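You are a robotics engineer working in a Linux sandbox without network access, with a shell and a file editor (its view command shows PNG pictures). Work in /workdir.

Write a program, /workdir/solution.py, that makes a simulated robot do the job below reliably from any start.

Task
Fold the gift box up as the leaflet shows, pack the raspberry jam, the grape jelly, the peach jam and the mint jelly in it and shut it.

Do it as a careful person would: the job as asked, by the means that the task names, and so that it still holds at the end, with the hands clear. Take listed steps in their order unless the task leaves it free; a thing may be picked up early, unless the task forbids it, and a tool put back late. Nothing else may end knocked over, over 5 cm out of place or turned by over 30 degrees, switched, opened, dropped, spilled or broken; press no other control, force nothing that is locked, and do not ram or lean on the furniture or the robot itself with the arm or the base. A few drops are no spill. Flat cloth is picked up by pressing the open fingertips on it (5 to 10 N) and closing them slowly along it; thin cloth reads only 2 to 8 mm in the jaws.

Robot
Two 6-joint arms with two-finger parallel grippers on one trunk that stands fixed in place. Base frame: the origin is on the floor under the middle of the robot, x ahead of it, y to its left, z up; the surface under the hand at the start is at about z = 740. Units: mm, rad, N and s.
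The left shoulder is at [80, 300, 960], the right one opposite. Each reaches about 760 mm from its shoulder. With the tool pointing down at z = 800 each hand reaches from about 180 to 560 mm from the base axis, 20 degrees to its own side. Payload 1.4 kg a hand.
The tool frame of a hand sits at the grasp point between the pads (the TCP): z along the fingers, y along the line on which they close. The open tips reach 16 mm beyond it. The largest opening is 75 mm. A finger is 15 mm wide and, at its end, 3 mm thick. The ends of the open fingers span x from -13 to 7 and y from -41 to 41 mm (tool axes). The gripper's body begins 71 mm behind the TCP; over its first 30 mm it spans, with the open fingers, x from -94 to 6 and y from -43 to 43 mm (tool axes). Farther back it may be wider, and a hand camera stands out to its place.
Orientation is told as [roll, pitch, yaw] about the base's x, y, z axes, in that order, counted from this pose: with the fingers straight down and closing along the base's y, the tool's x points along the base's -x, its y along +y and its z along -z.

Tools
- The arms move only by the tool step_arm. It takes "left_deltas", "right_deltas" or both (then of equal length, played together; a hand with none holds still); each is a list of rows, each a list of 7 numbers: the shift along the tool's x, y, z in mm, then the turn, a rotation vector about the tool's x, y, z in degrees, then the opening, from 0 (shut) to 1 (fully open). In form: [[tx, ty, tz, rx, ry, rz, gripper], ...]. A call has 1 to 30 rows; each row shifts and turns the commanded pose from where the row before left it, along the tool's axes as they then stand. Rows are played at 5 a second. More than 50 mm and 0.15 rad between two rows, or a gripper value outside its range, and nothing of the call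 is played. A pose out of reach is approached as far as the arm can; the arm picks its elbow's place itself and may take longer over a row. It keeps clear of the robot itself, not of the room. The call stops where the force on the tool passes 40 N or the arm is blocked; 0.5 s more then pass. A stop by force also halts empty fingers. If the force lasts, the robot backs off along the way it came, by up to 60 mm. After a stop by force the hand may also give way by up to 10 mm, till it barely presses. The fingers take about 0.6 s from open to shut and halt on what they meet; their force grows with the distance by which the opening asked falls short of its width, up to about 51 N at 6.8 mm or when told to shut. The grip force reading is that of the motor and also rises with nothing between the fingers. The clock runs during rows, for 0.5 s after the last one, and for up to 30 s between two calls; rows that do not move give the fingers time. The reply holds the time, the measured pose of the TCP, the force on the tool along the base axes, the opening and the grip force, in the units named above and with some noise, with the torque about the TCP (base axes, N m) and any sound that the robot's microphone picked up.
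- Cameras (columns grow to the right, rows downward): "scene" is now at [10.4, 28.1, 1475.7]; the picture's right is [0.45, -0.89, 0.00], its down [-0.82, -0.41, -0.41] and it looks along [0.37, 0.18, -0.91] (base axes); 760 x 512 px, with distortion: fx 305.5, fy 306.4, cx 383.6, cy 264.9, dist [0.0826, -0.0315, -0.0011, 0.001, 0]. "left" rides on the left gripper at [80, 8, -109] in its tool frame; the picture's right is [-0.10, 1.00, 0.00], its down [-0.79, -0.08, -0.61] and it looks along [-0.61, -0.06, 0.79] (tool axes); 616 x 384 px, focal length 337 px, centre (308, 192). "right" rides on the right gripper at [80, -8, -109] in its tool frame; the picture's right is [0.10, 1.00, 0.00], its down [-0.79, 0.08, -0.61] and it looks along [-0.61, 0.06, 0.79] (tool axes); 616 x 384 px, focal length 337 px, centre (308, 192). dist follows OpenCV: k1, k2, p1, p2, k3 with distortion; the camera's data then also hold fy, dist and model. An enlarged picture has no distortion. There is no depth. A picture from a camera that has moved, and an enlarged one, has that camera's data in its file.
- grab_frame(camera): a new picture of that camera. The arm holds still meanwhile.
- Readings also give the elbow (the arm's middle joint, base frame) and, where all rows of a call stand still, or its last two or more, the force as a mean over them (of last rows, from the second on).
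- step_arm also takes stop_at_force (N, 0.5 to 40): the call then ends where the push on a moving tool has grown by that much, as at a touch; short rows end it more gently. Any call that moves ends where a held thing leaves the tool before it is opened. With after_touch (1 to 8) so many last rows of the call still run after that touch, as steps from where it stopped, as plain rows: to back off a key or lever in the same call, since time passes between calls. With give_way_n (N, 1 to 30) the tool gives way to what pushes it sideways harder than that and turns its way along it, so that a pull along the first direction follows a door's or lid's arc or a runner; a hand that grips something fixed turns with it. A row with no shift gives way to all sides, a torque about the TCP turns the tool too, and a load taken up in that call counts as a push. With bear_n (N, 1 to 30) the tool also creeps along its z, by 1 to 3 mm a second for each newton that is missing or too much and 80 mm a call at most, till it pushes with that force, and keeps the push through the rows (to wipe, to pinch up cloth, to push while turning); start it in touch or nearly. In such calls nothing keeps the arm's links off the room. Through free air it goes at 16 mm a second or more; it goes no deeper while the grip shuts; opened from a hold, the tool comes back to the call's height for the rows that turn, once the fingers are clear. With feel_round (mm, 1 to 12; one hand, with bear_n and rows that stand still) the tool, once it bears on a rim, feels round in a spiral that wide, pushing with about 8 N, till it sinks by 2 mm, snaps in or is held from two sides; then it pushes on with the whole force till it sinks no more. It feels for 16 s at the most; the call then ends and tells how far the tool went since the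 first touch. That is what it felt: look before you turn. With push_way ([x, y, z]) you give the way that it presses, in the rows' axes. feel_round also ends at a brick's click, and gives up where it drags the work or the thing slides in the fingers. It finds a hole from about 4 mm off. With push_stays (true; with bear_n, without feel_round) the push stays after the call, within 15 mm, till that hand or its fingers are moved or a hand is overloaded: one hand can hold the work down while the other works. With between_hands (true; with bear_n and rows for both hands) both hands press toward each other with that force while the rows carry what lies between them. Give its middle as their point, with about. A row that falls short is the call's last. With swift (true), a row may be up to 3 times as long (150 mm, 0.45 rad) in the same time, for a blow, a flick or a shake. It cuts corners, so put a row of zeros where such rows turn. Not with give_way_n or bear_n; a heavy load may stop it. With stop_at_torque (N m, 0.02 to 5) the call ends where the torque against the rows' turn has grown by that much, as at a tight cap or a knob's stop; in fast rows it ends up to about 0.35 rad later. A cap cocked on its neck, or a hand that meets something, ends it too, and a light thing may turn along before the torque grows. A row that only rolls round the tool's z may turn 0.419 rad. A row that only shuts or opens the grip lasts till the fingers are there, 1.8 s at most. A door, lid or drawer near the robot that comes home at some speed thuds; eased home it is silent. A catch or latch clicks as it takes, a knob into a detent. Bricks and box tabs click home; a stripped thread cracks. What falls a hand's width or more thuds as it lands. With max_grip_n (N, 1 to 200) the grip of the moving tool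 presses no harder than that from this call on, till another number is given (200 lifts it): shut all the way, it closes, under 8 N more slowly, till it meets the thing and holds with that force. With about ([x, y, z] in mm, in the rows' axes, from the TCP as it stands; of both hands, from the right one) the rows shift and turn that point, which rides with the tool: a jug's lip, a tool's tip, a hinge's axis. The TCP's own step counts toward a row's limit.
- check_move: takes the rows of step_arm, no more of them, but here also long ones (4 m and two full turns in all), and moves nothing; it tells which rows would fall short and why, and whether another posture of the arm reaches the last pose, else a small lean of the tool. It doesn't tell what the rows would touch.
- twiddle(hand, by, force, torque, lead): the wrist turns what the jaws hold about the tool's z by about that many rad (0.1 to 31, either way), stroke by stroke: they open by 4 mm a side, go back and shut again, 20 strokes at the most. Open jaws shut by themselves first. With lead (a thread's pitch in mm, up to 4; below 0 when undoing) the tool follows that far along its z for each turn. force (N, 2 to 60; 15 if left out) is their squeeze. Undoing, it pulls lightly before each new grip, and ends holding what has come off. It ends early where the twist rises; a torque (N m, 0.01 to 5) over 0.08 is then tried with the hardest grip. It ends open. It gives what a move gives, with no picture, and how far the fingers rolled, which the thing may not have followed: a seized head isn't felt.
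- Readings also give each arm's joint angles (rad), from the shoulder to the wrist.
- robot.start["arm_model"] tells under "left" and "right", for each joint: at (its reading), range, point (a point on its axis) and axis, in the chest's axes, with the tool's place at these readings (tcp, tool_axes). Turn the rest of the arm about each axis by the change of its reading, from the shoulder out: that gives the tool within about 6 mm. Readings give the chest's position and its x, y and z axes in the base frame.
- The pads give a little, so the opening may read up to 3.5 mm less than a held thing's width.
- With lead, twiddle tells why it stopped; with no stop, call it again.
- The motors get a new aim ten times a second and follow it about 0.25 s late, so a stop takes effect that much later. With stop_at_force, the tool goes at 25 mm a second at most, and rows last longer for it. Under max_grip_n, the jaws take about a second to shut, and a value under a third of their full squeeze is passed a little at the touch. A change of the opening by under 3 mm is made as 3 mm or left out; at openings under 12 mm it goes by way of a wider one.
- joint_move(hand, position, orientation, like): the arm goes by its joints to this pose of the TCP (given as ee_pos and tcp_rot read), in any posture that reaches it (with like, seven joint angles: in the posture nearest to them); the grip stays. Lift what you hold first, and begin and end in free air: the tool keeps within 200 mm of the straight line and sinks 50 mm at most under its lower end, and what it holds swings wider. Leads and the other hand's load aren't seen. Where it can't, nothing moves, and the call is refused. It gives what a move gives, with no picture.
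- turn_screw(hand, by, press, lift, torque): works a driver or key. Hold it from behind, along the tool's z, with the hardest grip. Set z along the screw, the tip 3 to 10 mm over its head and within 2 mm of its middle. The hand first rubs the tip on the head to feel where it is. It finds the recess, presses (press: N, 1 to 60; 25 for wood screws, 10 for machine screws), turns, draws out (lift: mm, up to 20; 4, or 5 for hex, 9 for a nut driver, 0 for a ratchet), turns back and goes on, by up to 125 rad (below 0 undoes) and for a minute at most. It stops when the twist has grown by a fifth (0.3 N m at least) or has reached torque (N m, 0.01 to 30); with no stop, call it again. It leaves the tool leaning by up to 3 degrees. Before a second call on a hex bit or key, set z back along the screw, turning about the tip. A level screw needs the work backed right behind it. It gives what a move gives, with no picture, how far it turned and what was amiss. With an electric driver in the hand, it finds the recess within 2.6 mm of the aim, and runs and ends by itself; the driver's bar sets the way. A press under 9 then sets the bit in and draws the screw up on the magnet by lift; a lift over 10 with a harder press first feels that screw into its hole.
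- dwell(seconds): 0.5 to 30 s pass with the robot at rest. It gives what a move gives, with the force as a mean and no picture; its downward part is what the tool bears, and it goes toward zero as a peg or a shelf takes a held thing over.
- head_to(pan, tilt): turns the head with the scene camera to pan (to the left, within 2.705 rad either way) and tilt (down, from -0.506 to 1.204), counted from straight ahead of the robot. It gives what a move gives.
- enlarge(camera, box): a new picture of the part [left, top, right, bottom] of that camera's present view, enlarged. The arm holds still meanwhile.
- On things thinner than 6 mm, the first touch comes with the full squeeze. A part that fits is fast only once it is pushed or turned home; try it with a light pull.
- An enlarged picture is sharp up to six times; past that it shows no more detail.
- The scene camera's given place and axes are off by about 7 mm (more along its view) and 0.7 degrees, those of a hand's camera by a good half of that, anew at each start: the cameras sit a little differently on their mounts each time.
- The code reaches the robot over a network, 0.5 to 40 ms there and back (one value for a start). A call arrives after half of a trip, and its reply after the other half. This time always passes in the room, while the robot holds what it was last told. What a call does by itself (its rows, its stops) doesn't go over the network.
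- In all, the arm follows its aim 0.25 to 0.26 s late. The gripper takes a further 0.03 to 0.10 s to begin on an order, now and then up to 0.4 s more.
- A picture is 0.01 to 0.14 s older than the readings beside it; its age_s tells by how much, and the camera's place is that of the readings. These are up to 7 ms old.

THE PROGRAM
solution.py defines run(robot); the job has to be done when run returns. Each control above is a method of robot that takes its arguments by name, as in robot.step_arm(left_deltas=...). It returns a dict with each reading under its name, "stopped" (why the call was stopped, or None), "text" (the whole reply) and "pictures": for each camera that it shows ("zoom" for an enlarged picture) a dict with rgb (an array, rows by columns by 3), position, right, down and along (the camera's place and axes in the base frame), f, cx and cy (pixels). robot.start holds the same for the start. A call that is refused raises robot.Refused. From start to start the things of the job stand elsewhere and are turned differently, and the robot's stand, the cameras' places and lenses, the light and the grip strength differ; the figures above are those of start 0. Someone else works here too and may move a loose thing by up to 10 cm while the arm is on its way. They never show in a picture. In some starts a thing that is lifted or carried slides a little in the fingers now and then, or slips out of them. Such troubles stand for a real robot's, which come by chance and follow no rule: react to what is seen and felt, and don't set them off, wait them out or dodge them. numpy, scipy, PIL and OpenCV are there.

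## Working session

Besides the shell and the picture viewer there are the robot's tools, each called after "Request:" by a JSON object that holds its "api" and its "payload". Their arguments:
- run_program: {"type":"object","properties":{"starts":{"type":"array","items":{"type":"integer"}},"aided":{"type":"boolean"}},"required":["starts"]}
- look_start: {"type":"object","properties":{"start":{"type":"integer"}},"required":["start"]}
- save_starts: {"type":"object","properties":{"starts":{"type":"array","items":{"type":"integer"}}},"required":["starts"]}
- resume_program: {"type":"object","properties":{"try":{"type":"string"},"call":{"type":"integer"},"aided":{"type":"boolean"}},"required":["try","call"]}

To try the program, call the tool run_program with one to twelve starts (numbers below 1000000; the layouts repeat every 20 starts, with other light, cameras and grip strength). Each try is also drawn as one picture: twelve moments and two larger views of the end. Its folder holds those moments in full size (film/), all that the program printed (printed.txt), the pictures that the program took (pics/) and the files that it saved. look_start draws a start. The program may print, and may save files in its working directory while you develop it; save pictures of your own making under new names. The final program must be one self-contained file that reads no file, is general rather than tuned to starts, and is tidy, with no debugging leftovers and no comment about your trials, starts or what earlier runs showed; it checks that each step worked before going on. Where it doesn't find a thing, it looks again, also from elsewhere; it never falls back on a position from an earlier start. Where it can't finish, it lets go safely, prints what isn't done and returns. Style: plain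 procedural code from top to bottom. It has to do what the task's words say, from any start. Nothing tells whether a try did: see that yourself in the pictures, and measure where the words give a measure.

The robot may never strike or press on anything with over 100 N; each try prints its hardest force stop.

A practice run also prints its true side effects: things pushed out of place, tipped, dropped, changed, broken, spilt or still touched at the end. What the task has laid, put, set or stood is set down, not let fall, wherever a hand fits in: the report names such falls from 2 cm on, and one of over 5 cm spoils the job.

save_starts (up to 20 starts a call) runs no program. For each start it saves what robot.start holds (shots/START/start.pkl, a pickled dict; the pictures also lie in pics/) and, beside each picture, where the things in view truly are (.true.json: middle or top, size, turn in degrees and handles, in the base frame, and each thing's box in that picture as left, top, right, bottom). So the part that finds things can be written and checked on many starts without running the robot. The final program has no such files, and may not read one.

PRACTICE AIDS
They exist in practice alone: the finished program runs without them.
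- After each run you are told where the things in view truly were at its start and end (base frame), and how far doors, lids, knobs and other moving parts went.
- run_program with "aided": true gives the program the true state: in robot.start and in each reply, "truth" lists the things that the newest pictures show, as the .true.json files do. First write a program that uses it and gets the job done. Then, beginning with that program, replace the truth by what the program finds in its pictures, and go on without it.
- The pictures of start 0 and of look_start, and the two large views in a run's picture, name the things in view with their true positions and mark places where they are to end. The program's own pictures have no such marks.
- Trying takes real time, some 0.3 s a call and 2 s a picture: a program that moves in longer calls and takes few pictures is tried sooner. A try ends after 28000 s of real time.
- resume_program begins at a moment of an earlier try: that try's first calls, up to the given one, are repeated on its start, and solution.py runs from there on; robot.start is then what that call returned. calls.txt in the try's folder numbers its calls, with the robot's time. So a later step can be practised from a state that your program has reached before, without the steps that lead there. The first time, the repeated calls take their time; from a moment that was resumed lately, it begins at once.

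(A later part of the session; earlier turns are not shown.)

```bash
cd /workdir && ls && wc -l dev/*.py && cat b.sh l.sh k.sh f.sh && cat dev/a_core.py
```

```text
b.sh
dev
dev_old
f.sh
k.sh
l.sh
pics
runs
shots
solution.py
start0
   346 dev/a_core.py
   295 dev/b_vision.py
    92 dev/b_wthings.py
    65 dev/c_0box.py
   110 dev/c_1way.py
   156 dev/c_2jars.py
   302 dev/c_3fold.py
   106 dev/c_5lid.py
   119 dev/c_7main.py
    63 dev/calfit.py
    35 dev/calmodel.py
    89 dev/d_dev.py
    47 dev/dry.py
    18 dev/geo.py
    61 dev/lib0.py
    10 dev/mont.py
    73 dev/off.py
    15 dev/rect.py
    25 dev/rect2.py
     4 dev/x.py
    34 dev/x_cal.py
    34 dev/x_front.py
    28 dev/x_hand.py
  2127 total
cd /workdir; cat dev/a_core.py $(ls dev/b_*.py) $(ls dev/c_*.py 2>/dev/null) dev/d_dev.py dev/${1:-x}.py > solution.py; python3 -c "import ast;ast.parse(open('solution.py').read())"; date
cd /workdir; d=$(ls -d runs/* | tail -1); date +%T; echo $d; cut -c1-${1:-230} $d/log.txt; tail -n 5 $d/printed.txt; tail -1 $d/calls.txt
# key lines of the newest N runs
cd /workdir; date +%T
for d in $(ls -d runs/* | tail -${1:-1}); do echo "## $d $(tail -n 2 $d/printed.txt | cut -c1-160 | tr '\n' '|')"; grep -E "${2:-=====|LOOK|TROUBLE|STOP|ENDED|clicked|packed|tight|MISS}" $d/log.txt | grep -v "left the tool" | cut -c1-${3:-150} | sed 's/  */ /g'; done
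# f.sh run t0 t1 [width] : a stretch of a run's log
grep -v SAVED /workdir/runs/$1/log.txt | awk -v a=$2 -v b=$3 '$1>=a && $1<=b' | cut -c1-${4:-130} | sed 's/  */ /g; s/stopped in row//; s/: the held thing left.*/ slip/'
"""Fold a roll-end gift box, pack four jars in it and shut it.

Frames: "room" is the base frame as the cameras see it; "box" has its origin on the table under the
middle of the box's floor, x toward the lid, y to the left and z up. Lengths are mm, angles degrees
unless they are joint angles or rotation vectors.
"""
import re
from contextlib import suppress
from types import SimpleNamespace

import cv2
import numpy as np
from scipy.ndimage import map_coordinates
from scipy.optimize import least_squares, linear_sum_assignment
from scipy.spatial import cKDTree
from scipy.spatial.transform import Rotation

HANDS = ("left", "right")
SIDE = {"left": 1, "right": -1}
JOINTS = [0, 1, 3, 4, 5, 6]
TABLE = 740.0
DOWN = np.diag([-1.0, 1.0, -1.0])
FULL_GAP = 75.0
TIP_Z = 16.0
TIP = (0.0, 0.0, TIP_Z)

S = SimpleNamespace()


class Trouble(Exception):
    """A step could not be done."""


# ---------------------------------------------------------------- geometry

def turn(vector):
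    vector = np.asarray(vector, float)
    angle = np.linalg.norm(vector)
    if angle < 1e-12:
        return np.eye(3)
    x, y, z = vector / angle
    cross = np.array([[0, -z, y], [z, 0, -x], [-y, x, 0]])
    return np.eye(3) + np.sin(angle) * cross + (1 - np.cos(angle)) * (cross @ cross)


def rotvec(matrix):
    return Rotation.from_matrix(matrix).as_rotvec()


def rot_x(degrees):
    return turn([np.radians(degrees), 0, 0])


def rot_y(degrees):
    return turn([0, np.radians(degrees), 0])


def rot_z(degrees):
    return turn([0, 0, np.radians(degrees)])


def pose(axes=np.eye(3), place=(0, 0, 0)):
    matrix = np.eye(4)
    matrix[:3, :3] = axes
    matrix[:3, 3] = place
    return matrix


def inverse(frame):
    return pose(frame[:3, :3].T, -frame[:3, :3].T @ frame[:3, 3])


def carry(frame, points):
    return np.asarray(points, float) @ frame[:3, :3].T + frame[:3, 3]


def unit(vector):
    vector = np.asarray(vector, float)
    return vector / np.linalg.norm(vector, axis=-1, keepdims=True)


def nearest_rotation(matrix):
    u, _, v = np.linalg.svd(matrix)
    return u @ v


def flat_pose(x, y, yaw):
    return pose(rot_z(yaw), [x, y, TABLE])


def yaw_of(frame):
    return np.degrees(np.arctan2(frame[1, 0], frame[0, 0]))


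def between(first, second, share):
    axes = first[:3, :3] @ turn(share * rotvec(first[:3, :3].T @ second[:3, :3]))
    return pose(axes, first[:3, 3] + share * (second[:3, 3] - first[:3, 3]))


def apart(first, second):
    """Distance (mm) and turn (degrees) between two poses."""
    return (np.linalg.norm(second[:3, 3] - first[:3, 3]),
            np.degrees(np.linalg.norm(rotvec(first[:3, :3].T @ second[:3, :3]))))


# ---------------------------------------------------------------- arm model

# What an arm's calibration holds: joint offsets, sag per N m, shift and lean of its foot, and the
# turn and shift of its camera on the mount. First the usual value, then the usual spread.
OFFSET, SAG, FOOT, LEAN, EYE_TURN, EYE_SHIFT = (slice(0, 6), slice(6, 12), slice(12, 15), slice(15, 18),
                                                slice(18, 21), slice(21, 24))
USUAL = np.r_[np.zeros(6), 0, 0.04, 0.12, 0.45, 0.45, 0.3, np.zeros(12)]
SPREAD = np.r_[[3.0] * 6, 0.01, 0.05, 0.1, 0.15, 0.15, 0.15, [12.0] * 3, 0.4, 0.6, 0.4, [0.4] * 3, [4.0] * 3]
STIFFNESS = np.array([250.0, 300.0, 300.0, 14.0, 14.0, 10.0])


def load_arm(start, hand):
    model = start["arm_model"][hand]
    chest = np.round(start["chest position"])
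    return SimpleNamespace(
        zero=np.array(model["at"])[JOINTS], limits=np.array(model["range"])[JOINTS],
        points=np.array(model["point"])[JOINTS] + chest, axes=unit(np.array(model["axis"])[JOINTS]),
        tool=pose(nearest_rotation(np.array(model["tool_axes"]).T), np.array(model["tcp"]) + chest),
        fit=USUAL.copy(), eye=None, views=[], tips=[], lens=None, aim=None, sent=None, joints=None, bias=None, gap=FULL_GAP,
        load=None)


def chain(arm, joints):
    """The tool's pose and each joint's point and axis by the maker's model."""
    axes, place, points, directions = np.eye(3), np.zeros(3), [], []
    for point, axis, angle in zip(arm.points, arm.axes, joints - arm.zero):
        points.append(axes @ point + place)
        directions.append(axes @ axis)
        step = turn(axis * angle)
        place = place + axes @ (point - step @ point)
        axes = axes @ step
    return pose(axes, place) @ arm.tool, np.array(points), np.array(directions)


def weight_torques(arm, joints):
    tool, points, axes = chain(arm, joints)
    middles = np.array([points[0], (points[1] + points[2]) / 2, (points[2] + points[3]) / 2, points[4], points[5],
                        carry(tool, [-35, 0, -90])])
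    weights = np.array([0, 1.3, 1.0, 0.45, 0.4, 0.7]) * 9.81e-3
    arms = (weights[None, :, None] * (middles[None] - points[:, None]) * np.triu(np.ones((6, 6)))[..., None]).sum(1)
    return axes[:, 1] * arms[:, 0] - axes[:, 0] * arms[:, 1]


def foot_pose(arm, fit):
    return pose(turn(np.radians(fit[LEAN])), arm.points[0] + fit[FOOT]) @ pose(place=-arm.points[0])


def joint_error(fit, torques):
    return np.radians(fit[OFFSET] + fit[SAG] * torques)


def true_pose(arm, joints, fit=None, torques=None):
    """Where the tool really is at these joint readings."""
    fit = arm.fit if fit is None else fit
    torques = weight_torques(arm, joints) if torques is None else torques
    return foot_pose(arm, fit) @ chain(arm, joints + joint_error(fit, torques))[0]


def solve(arm, target, joints, limits):
    """Joint angles that put the maker's model at the target, and what is left of the way there."""
    scale = np.array([1, 1, 1, 150, 150, 150.0])
    joints = joints.copy()
    for _ in range(40):
        tool, points, axes = chain(arm, joints)
        miss = np.r_[target[:3, 3] - tool[:3, 3], rotvec(target[:3, :3] @ tool[:3, :3].T)] * scale
        if np.linalg.norm(miss) < 0.03:
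            break
        jacobian = np.vstack([np.cross(axes, tool[:3, 3] - points).T, axes.T]) * scale[:, None]
        step = np.linalg.solve(jacobian.T @ jacobian + 4 * np.eye(6), jacobian.T @ miss)
        joints = np.clip(joints + step * min(1, 0.4 / np.abs(step).max()), limits[:, 0], limits[:, 1])
    return joints, np.linalg.norm(miss)


def joints_for(arm, target, near=None):
    """Joint readings at which the tool really is at the target, and by how much it misses."""
    near = arm.joints if near is None else near
    error = joint_error(arm.fit, weight_torques(arm, near))
    limits = arm.limits + error[:, None] + [0.02, -0.02]
    limits[2, 0] = 0.35
    joints, miss = solve(arm, inverse(foot_pose(arm, arm.fit)) @ target, near + error, limits)
    return joints - joint_error(arm.fit, weight_torques(arm, joints - error)), miss


def read_pose(hand):
    axes = Rotation.from_euler("xyz", S.reply[hand + "_tcp_rot"]).as_matrix() @ DOWN
    return pose(axes, S.reply[hand + "_ee_pos"])


def read_joints(hand):
    arm = S.arms[hand]
    return solve(arm, read_pose(hand), np.array(S.reply[hand + "_joint angles"])[JOINTS], arm.limits + [-1, 1])[0]


def load_torques(arm, joints, force, torque=(0, 0, 0), point=(0, 0, 0)):
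    """Joint torques (N m) from a force at a point of the tool and a torque, both along the room's axes."""
    tool, points, axes = chain(arm, joints)
    return np.cross(axes, carry(tool, point) - points) @ force / 1000 + axes @ torque


def tool_now(hand, loaded=False):
    arm, joints = S.arms[hand], read_joints(hand)
    torques = weight_torques(arm, joints)
    if loaded:
        torques = torques + load_torques(arm, joints, S.reply[hand + "_force"], S.reply[hand + "_wrist_torque"])
    return true_pose(arm, joints, torques=torques)


def strain(hand, target, force, point=TIP):
    """How far to overshoot each joint so that the tool, held at the target by what it touches, pushes with that force."""
    arm = S.arms[hand]
    torques = load_torques(arm, joints_for(arm, target)[0], S.box[:3, :3] @ force, point=point)
    return torques * (1 / STIFFNESS + np.radians(arm.fit[SAG]))


def trail(hand):
    """How far each joint stays behind what it was told."""
    arm = S.arms[hand]
    return arm.joints + arm.bias - read_joints(hand)


def gap_now(hand):
    return S.reply[hand + "_finger_gap"]


def felt(hand):
    """The force on the tool along the box's axes."""
    return S.box[:3, :3].T @ S.reply[hand + "_force"]


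def where(hand, point=TIP):
    """Where a point of the tool is, in the box's frame."""
    return carry(inverse(S.box) @ tool_now(hand, True), point)


def take_stock(hand):
    """Start the commands afresh from where the hand stands."""
    arm = S.arms[hand]
    arm.joints, arm.bias, arm.sent, arm.aim = read_joints(hand), np.zeros(6), read_pose(hand), tool_now(hand)


# ---------------------------------------------------------------- motion

def row_toward(hand, frame, gap, bias):
    """The next row of a hand's command."""
    arm = S.arms[hand]
    arm.aim, arm.gap, arm.bias = frame, gap, bias
    arm.joints, miss = joints_for(arm, frame)
    asked = np.clip(arm.joints + bias, arm.limits[:, 0] + 0.01, arm.limits[:, 1] - 0.01)
    if miss > 3: log("MISS", hand, miss, arm.joints)  # dev
    if miss > 40:
        raise Trouble("the " + hand + " arm can't reach there")
    step = inverse(arm.sent) @ chain(arm, asked)[0]
    shift, spin = step[:3, 3], rotvec(step[:3, :3])
    share = min(1, 49.5 / (np.linalg.norm(shift) + 1e-9), 0.149 / (np.linalg.norm(spin) + 1e-9))
    arm.sent = arm.sent @ pose(turn(share * spin), share * shift)
    return [round(float(value), 4) for value in (*(share * shift), *np.degrees(share * spin), np.clip(gap / FULL_GAP, 0, 1))]


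def play(paths, **options):
    """Play paths {hand: [(pose, gap, bias), ...]}, one entry a row.

    Card that slips from between the fingers stops a call; then the rest is played. Any other stop is trouble.
    """
    length, first, slips = max(len(path) for path in paths.values()), 0, 0
    while first < length:
        before = {hand: dict(vars(S.arms[hand])) for hand in paths}
        try:
            rows = {hand + "_deltas": [row_toward(hand, *path[min(index, len(path) - 1)])
                                       for index in range(first, min(first + 30, length))] for hand, path in paths.items()}
            S.reply = S.robot.step_arm(**rows, **options)
        except (Trouble, S.robot.Refused) as reason:
            for hand in paths:
                vars(S.arms[hand]).update(before[hand])
            raise Trouble(str(reason))
        S.heard += S.reply["text"]
        stopped = S.reply["stopped"]
        if not stopped:
            first += 30
            continue
        log("STOP", stopped[:110])
        for hand in paths:
            take_stock(hand)
        slips += 1
        row = re.search(r"row (\d+)", stopped)
        if "left the tool" not in stopped or not row or slips > 3 or any(S.arms[hand].load for hand in paths):
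            raise Trouble(stopped)
        first += int(row.group(1)) - 1


def to(frame=None, gap=None, push=None, point=TIP, bias=None, pace=None):
    """A station of a path: a pose, a finger gap, and a push (box axes, at a point of the tool) or a joint bias."""
    return SimpleNamespace(frame=frame, gap=gap, push=push, point=point, bias=bias, pace=pace)


def line(hand, stations, pace=25.0, spin=7.0):
    """Rows along straight lines through stations or bare poses."""
    arm = S.arms[hand]
    here, gap, bias, rows = arm.aim, arm.gap, arm.bias, []
    for station in stations:
        station = to(station) if isinstance(station, np.ndarray) else station
        there = here if station.frame is None else station.frame
        new_gap = gap if station.gap is None else station.gap
        new_bias = np.zeros(6) if station.bias is None else station.bias
        if station.push is not None:
            new_bias = new_bias + strain(hand, there, station.push, station.point)
        distance, angle = apart(here, there)
        count = int(np.ceil(max(distance / (station.pace or pace), angle / spin, abs(new_gap - gap) / 25,
                                np.abs(new_bias - bias).max() / 0.05, 1)))
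        for share in np.arange(1, count + 1) / count:
            rows.append((between(here, there, share), gap + share * (new_gap - gap), bias + share * (new_bias - bias)))
        here, gap, bias = there, new_gap, new_bias
    return rows


def other(hand):
    return HANDS[hand == "left"]


def raised(frame, height):
    return pose(place=[0, 0, height]) @ frame


def backed(frame, distance):
    return frame @ pose(place=[0, 0, -distance])


def both(stations, pace=25.0, spin=7.0, **options):
    """Move both hands at once through stations(hand)."""
    play({hand: line(hand, stations(hand), pace, spin) for hand in HANDS}, **options)


def go(hand, *stations, pace=25.0, **options):
    play({hand: line(hand, stations, pace)}, **options)


def begin(robot):
    S.robot, S.reply, S.heard = robot, robot.start, ""
    S.box, S.angles, S.jars, S.packed, S.leaflet = None, {}, {}, [], np.zeros((0, 3))
    S.arms = {hand: load_arm(robot.start, hand) for hand in HANDS}
    for hand in HANDS:
        take_stock(hand)
```

```bash
cd /workdir && cat dev/b_vision.py
```

```text
# ---------------------------------------------------------------- cameras

# The left half of the flat blank's outline, from the thumb notch round to the tuck flap.
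HALF_OUTLINE = [
    (-95.8, 0), (-96.6, 4), (-98.8, 7.4), (-102.2, 9.7), (-106.2, 10.5), (-106.2, 121.3), (-104.5, 121.3),
    (-104, 132.5), (-88.8, 157.5), (-48.8, 157.5), (-45, 154), (-43.3, 154), (-43.3, 189.5), (-39.5, 189.5),
    (-36.3, 258.3), (-9, 258.3), (-8, 261.3), (8, 261.3), (9, 258.3), (36.3, 258.3), (39.5, 189.5), (43.3, 189.5),
    (43.3, 154), (45, 154), (48.8, 157.5), (88.8, 157.5), (104, 132.5), (104.5, 121.3), (109, 121.3), (112.5, 131),
    (120, 143.5), (131, 156), (142.5, 168.5), (160.5, 168.5), (180, 113.3), (186.5, 113.3), (186.5, 108), (224, 108),
    (234, 105.5), (241, 99), (244.5, 90), (245, 84)]
OUTLINE = np.array(HALF_OUTLINE + [(x, -y) for x, y in HALF_OUTLINE[:0:-1]], float)
CARD = 3.0
HEAD_TILT = 1.12
TIP_CORNERS = np.array([[6.2, 39.0, TIP_Z], [6.2, -39.0, TIP_Z]])


def along_outline(corners, step):
    """Points spread along a clockwise outline, and the outward direction at each."""
    points, normals = [], []
    for a, b in zip(corners, np.roll(corners, -1, 0)):
        count = max(1, int(np.linalg.norm(b - a) / step))
        direction = unit(b - a)
        points += [a + (k + 0.5) / count * (b - a) for k in range(count)]
        normals += [[-direction[1], direction[0]]] * count
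    return np.array(points), np.array(normals)


def told_pose(picture):
    return pose(nearest_rotation(np.array([picture["right"], picture["down"], picture["along"]]).T), picture["position"])


def project(picture, camera, points):
    """Pixel coordinates (a pixel's middle is at a half) of points, for a camera at that pose."""
    local = carry(inverse(camera), points)
    depth = np.maximum(local[..., 2], 1.0)
    x, y = local[..., 0] / depth, local[..., 1] / depth
    if picture.get("dist") is not None:
        k1, k2, p1, p2, k3 = picture["dist"]
        r = np.minimum(x * x + y * y, 2.6)
        gain = 1 + r * (k1 + r * (k2 + r * k3))
        x, y = x * gain + 2 * p1 * x * y + p2 * (r + 2 * x * x), y * gain + p1 * (r + 2 * y * y) + 2 * p2 * x * y
    return np.stack([picture["cx"] + picture["f"] * x, picture["cy"] + picture.get("fy", picture["f"]) * y], -1)


def on_level(picture, camera, pixels, height):
    """Where the rays through pixels of an undistorted picture meet a level plane."""
    pixels = np.asarray(pixels, float)
    rays = np.concatenate([(pixels - [picture["cx"], picture["cy"]]) / picture["f"], np.ones_like(pixels[..., :1])], -1)
    rays = rays @ camera[:3, :3].T
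    return camera[:3, 3] + rays * (height - camera[2, 3]) / np.minimum(rays[..., 2:], -1e-3)


def sample(image, pixels, outside=0.0):
    return map_coordinates(image, [pixels[..., 1] - 0.5, pixels[..., 0] - 0.5], order=1, cval=outside)


def redness(picture):
    """Positive on card, negative on the green table, near zero on the robot and the walls."""
    rgb = picture["rgb"].astype(np.float32)
    return cv2.GaussianBlur((rgb[..., 0] - rgb[..., 1]) / (rgb.mean(2) + 10), (0, 0), 0.8)


def hand_eye(arm, fit=None):
    fit = arm.fit if fit is None else fit
    return arm.eye @ pose(turn(np.radians(fit[EYE_TURN])), fit[EYE_SHIFT])


def hand_picture(hand):
    """A new picture of a hand's camera, with the camera's true pose under "at"."""
    S.reply = {**S.reply, **S.robot.grab_frame(camera=hand)}
    picture, arm = dict(S.reply["pictures"][hand]), S.arms[hand]
    if arm.eye is None:
        arm.eye = inverse(read_pose(hand)) @ told_pose(picture)
    picture["at"] = tool_now(hand) @ hand_eye(arm)
    return picture


def scene_picture(points=None):
    """A new picture of the head's camera, enlarged round the points if there are any."""
    if points is None:
        reply = S.robot.grab_frame(camera="scene")
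        S.wide = picture = dict(reply["pictures"]["scene"])
    else:
        pixels = project(S.wide, S.wide["at"], points)
        size = np.array(S.wide["rgb"].shape[1::-1], float)
        half = min(max(np.ptp(pixels, axis=0) / size), 1) * size / 2
        middle = np.clip((pixels.min(0) + pixels.max(0)) / 2, half, size - half)
        reply = S.robot.enlarge(camera="scene", box=[int(v) for v in np.r_[middle - half, middle + half]])
        picture = dict(reply["pictures"]["zoom"])
    S.reply = {**S.reply, **reply}
    picture["at"] = told_pose(picture) @ S.scene_error
    return picture


def from_above(picture, image, xs, ys, height):
    """The image redrawn on a level grid: rows along xs, columns along ys."""
    grid = np.stack(np.meshgrid(xs, ys, [height], indexing="ij"), -1)[:, :, 0]
    pixels = (project(picture, picture["at"], grid) - 0.5).astype(np.float32)
    return cv2.remap(image, pixels[..., 0], pixels[..., 1], cv2.INTER_LINEAR)


def spot_blank(picture):
    """Rough pose of the flat blank anywhere on the table, and how well it matches (0 to 1)."""
    cell = 4.0
    xs, ys = np.arange(-150, 950, cell), np.arange(-750, 750, cell)
    view = np.clip(from_above(picture, redness(picture), xs, ys, TABLE + CARD) / 0.15, -1, 1)
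    best = (-1, None)
    for yaw in np.arange(-46, 47, 2.0):
        corners = OUTLINE @ rot_z(yaw)[:2, :2].T / cell + 75
        inside = cv2.fillPoly(np.zeros((151, 151), np.uint8), [np.int32(corners[:, ::-1] * 16)], 1, shift=4)
        kernel = np.ones((9, 9), np.uint8)
        model = 2.0 * inside - cv2.dilate(inside, kernel) - 0.8 * cv2.erode(inside, kernel)
        score = cv2.matchTemplate(view, model.astype(np.float32), cv2.TM_CCORR) / np.abs(model).sum()
        row, column = np.unravel_index(score.argmax(), score.shape)
        if score.max() > best[0]:
            best = (score.max(), flat_pose(xs[row + 75], ys[column + 75], yaw))
    return best[1], best[0]


def nudged(camera, change):
    """The camera turned about itself (300 units a radian) and shifted."""
    return pose(turn(change[:3] / 300) @ camera[:3, :3], camera[:3, 3] + change[3:])


def fit_camera(picture, camera):
    """Pose of the camera in the flat blank's frame, from a guess. Also how sure it is, and the edge points seen."""
    points, normals = along_outline(OUTLINE, 2.0)
    red = redness(picture)
    rgb = picture["rgb"].astype(np.float32)
    near = np.ones((7, 7), np.uint8)
    border = (cv2.dilate(np.uint8((red > 0.08) & (rgb[..., 1] > 1.1 * rgb[..., 2])), near)
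              & cv2.dilate(np.uint8(red < -0.08), near)
              & (np.uint8(red > 0) - cv2.erode(np.uint8(red > 0), np.ones((3, 3), np.uint8))))
    pixels = np.argwhere(border)[::4, ::-1] + 0.5
    if len(pixels) < 30:
        return camera, np.zeros((6, 6)), 0
    tree, change = cKDTree(points), np.zeros(6)

    def on_blank(change):
        return on_level(picture, nudged(camera, change), pixels, 2.0)[:, :2]

    for reach in (20, 20, 14, 10, 10, 7, 5, 4, 3, 2, 2, 1, 1):
        distance, index = tree.query(on_blank(change))
        close = distance < 3 * reach + 2
        change = least_squares(
            lambda c: np.r_[((on_blank(c) - points[index]) * normals[index]).sum(1)[close], 0.05 * c],
            change, loss="cauchy", f_scale=reach / 1.5, max_nfev=6).x
    for reach in (6, 5):
        camera = nudged(camera, change)
        facing = ((camera[:2, 3] - points) * normals).sum(1) > 0
        edge = np.c_[points, np.where(facing, 0, CARD)]
        spots = project(picture, camera, edge)
        run = project(picture, camera, edge + np.c_[normals[:, 1], -normals[:, 0], np.zeros(len(edge))]) - spots
        across = unit(np.c_[run[:, 1], -run[:, 0]] + 1e-9)
        steps = np.arange(-reach, reach + 0.01, 0.25)
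        probes = spots[:, None] + steps[:, None] * across[:, None]
        colour, profile = sample(red, probes), sample(rgb[..., 1] - rgb[..., 0], probes)
        seen = (colour[:, :4].mean(1) > 0.08) & (colour[:, -4:].mean(1) < -0.08)
        low, high = profile[:, :4].mean(1, keepdims=True), profile[:, -4:].mean(1, keepdims=True)
        found = spots + across * (reach + 0.125 - 0.25 * np.clip((profile - low) / (high - low + 1e-6), 0, 1).sum(1))[:, None]
        result = least_squares(
            lambda c: np.r_[((project(picture, nudged(camera, c), edge) - found) * across).sum(1)[seen], 0.02 * c],
            np.zeros(6), loss="cauchy", f_scale=0.5)
        change = result.x
    return nudged(camera, change), result.jac.T @ result.jac / 4, int((np.abs(result.fun[:-6]) < 1).sum())


def find_fingertips(picture, eye):
    """Pixels of the open fingers' outer corners, or None where they don't stand out."""
    found = []
    for u, v in project(picture, eye, TIP_CORNERS):
        left, top = int(u - 35), int(v - 35)
        patch = picture["rgb"][top:top + 80, left:left + 70, 1].astype(np.float32)
        patch = cv2.GaussianBlur(cv2.resize(patch, None, fx=4, fy=4, interpolation=cv2.INTER_CUBIC), (0, 0), 1.5)
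        _, labels = cv2.connectedComponents(np.uint8(patch < (np.percentile(patch[-60:], 15) + np.median(patch[:40])) / 2))
        rows, columns = np.nonzero(labels == np.bincount(labels[-1], minlength=2)[1:].argmax() + 1)
        if len(rows) < 1500 or rows.min() < 8:
            return None
        found.append([left + (columns[rows < rows.min() + 8].mean() + 0.5) / 4, top + rows.min() / 4])
    return np.array(found)


# ---------------------------------------------------------------- calibration

def refit_arm(arm):
    """Fit the arm's errors to the views that its camera has had of the blank and of its own fingertips."""
    def misses(fit):
        parts = [(fit - USUAL) / SPREAD]
        eye = hand_eye(arm, fit)
        for joints, torques, seen, weight in arm.views:
            camera = true_pose(arm, joints, fit, torques) @ eye
            parts.append(weight @ np.r_[300 * rotvec(camera[:3, :3] @ seen[:3, :3].T), camera[:3, 3] - seen[:3, 3]])
        if arm.tips:
            parts.append((project(arm.lens, eye, TIP_CORNERS) - np.median(arm.tips, axis=0)).ravel() / 0.5)
        return np.concatenate(parts)

    result = least_squares(misses, arm.fit, x_scale=SPREAD, loss="soft_l1", f_scale=2.0, max_nfev=12)
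    arm.fit = result.x
    return np.linalg.norm(result.fun[24:24 + 6 * len(arm.views)].reshape(-1, 6), axis=1)


def view_blank(hand):
    """Add a view of the flat blank to the hand's calibration. Tells whether it was of use."""
    arm = S.arms[hand]
    picture = hand_picture(hand)
    camera, sureness, count = fit_camera(picture, inverse(S.box) @ picture["at"])
    tips = find_fingertips(picture, hand_eye(arm, USUAL))
    if tips is not None:
        arm.lens, arm.tips = picture, arm.tips + [tips]
    if count < 120:
        return False
    to_room = np.kron(np.eye(2), S.box[:3, :3])
    doubt = to_room @ np.linalg.inv(sureness) @ to_room.T + np.diag([0.5, 0.5, 0.5, 0.6, 0.6, 0.6]) ** 2
    joints = read_joints(hand)
    arm.views.append((joints, weight_torques(arm, joints), S.box @ camera, np.linalg.cholesky(np.linalg.inv(doubt)).T))
    misses = refit_arm(arm)
    arm.aim = true_pose(arm, arm.joints)
    log(hand, "view", count, "misses", misses[-1], misses.max(), tips is not None)
    return True


def viewing_pose(hand, yaw, lean_x, lean_y, spot, height):
    """A pose at that height from which the hand's camera sees the spot of the box just above its fingertips."""
    side = SIDE[hand]
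    axes = rot_x(side * lean_x) @ rot_y(lean_y) @ rot_z(side * yaw) @ DOWN
    ray, eye = axes @ unit([-0.45, 0, 0.89]), axes @ [80, 0, -109]
    target = carry(S.box, [spot[0], side * spot[1], 0])
    return pose(axes, target - ray * (height + eye[2]) / -ray[2] - eye)


VIEWS = [(0, 0, 0, (40, 90), 210), (-60, 0, 0, (40, 90), 160), (-100, -10, 0, (20, 130), 130),
         (-45, 15, -25, (20, 110), 130), (0, -40, 0, (0, 130), 130), (40, 0, 15, (40, 120), 130),
         (0, 0, -10, (60, 140), 110), (-80, -25, 15, (-30, 90), 130), (-20, 0, 0, (-20, -60), 150)]


def park_pose(hand):
    return pose(rot_z(-20 * SIDE[hand]) @ DOWN, [230, 450 * SIDE[hand], 960])


def park(*hands):
    targets = {hand: park_pose(hand) for hand in hands if apart(S.arms[hand].aim, park_pose(hand))[0] > 30}
    if targets:
        fly(targets, FULL_GAP)


def blank_picture():
    return scene_picture(carry(S.box, [[x, y, 0] for x in (-125, 265) for y in (-280, 280)]))


def find_blank():
    """Find the flat blank with the head's camera. Returns the picture and that camera's pose in the blank's frame."""
    for pan in (0.0, 0.4, -0.4):
        S.robot.head_to(pan=pan, tilt=HEAD_TILT)
        S.box, match = spot_blank(scene_picture())
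        picture = blank_picture()
        camera, _, count = fit_camera(picture, inverse(S.box) @ picture["at"])
        log("blank", S.box[:3, 3], yaw_of(S.box), match, count)
        if count > 300:
            seen = picture["at"] @ inverse(camera)
            S.box = flat_pose(seen[0, 3], seen[1, 3], yaw_of(seen))
            return picture, camera
    raise Trouble("the flat box isn't to be seen")


def survey():
    """Find the blank and trim the pose of the head's camera by it, since it lies on the table."""
    park(*HANDS)
    S.scene_error = np.eye(4)
    picture, camera = find_blank()
    S.scene_error = inverse(picture["at"]) @ S.box @ camera
    S.robot.head_to(pan=0.0, tilt=HEAD_TILT)
    S.leaflet = spot_leaflet(scene_picture())
    log("leaflet", S.leaflet[S.leaflet[:, 2] < 741][[0, -1], :2].tolist() if len(S.leaflet) else None)
    find_jars()


def calibrate(views):
    """Show the flat blank to both hands' cameras. If it was moved meanwhile, those views are taken again."""
    for _ in range(3):
        before, kept = S.box, {hand: (list(arm.views), arm.fit) for hand, arm in S.arms.items()}
        for hand, arm in S.arms.items():
            for view in views:
                target = viewing_pose(hand, *view)
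                if reach(hand, target)[1] > 0 and target[0, 3] > 190:
                    fly({hand: target}, FULL_GAP)
                    view_blank(hand)
            park(hand)
        find_blank()
        if max(apart(before, S.box) / np.array([2, 0.5])) < 1 and all(len(arm.views) > 2 for arm in S.arms.values()):
            return
        for hand, arm in S.arms.items():
            arm.views, arm.fit = kept[hand]
            take_stock(hand)
    raise Trouble("the hands' cameras didn't get a steady view of the flat box")
```

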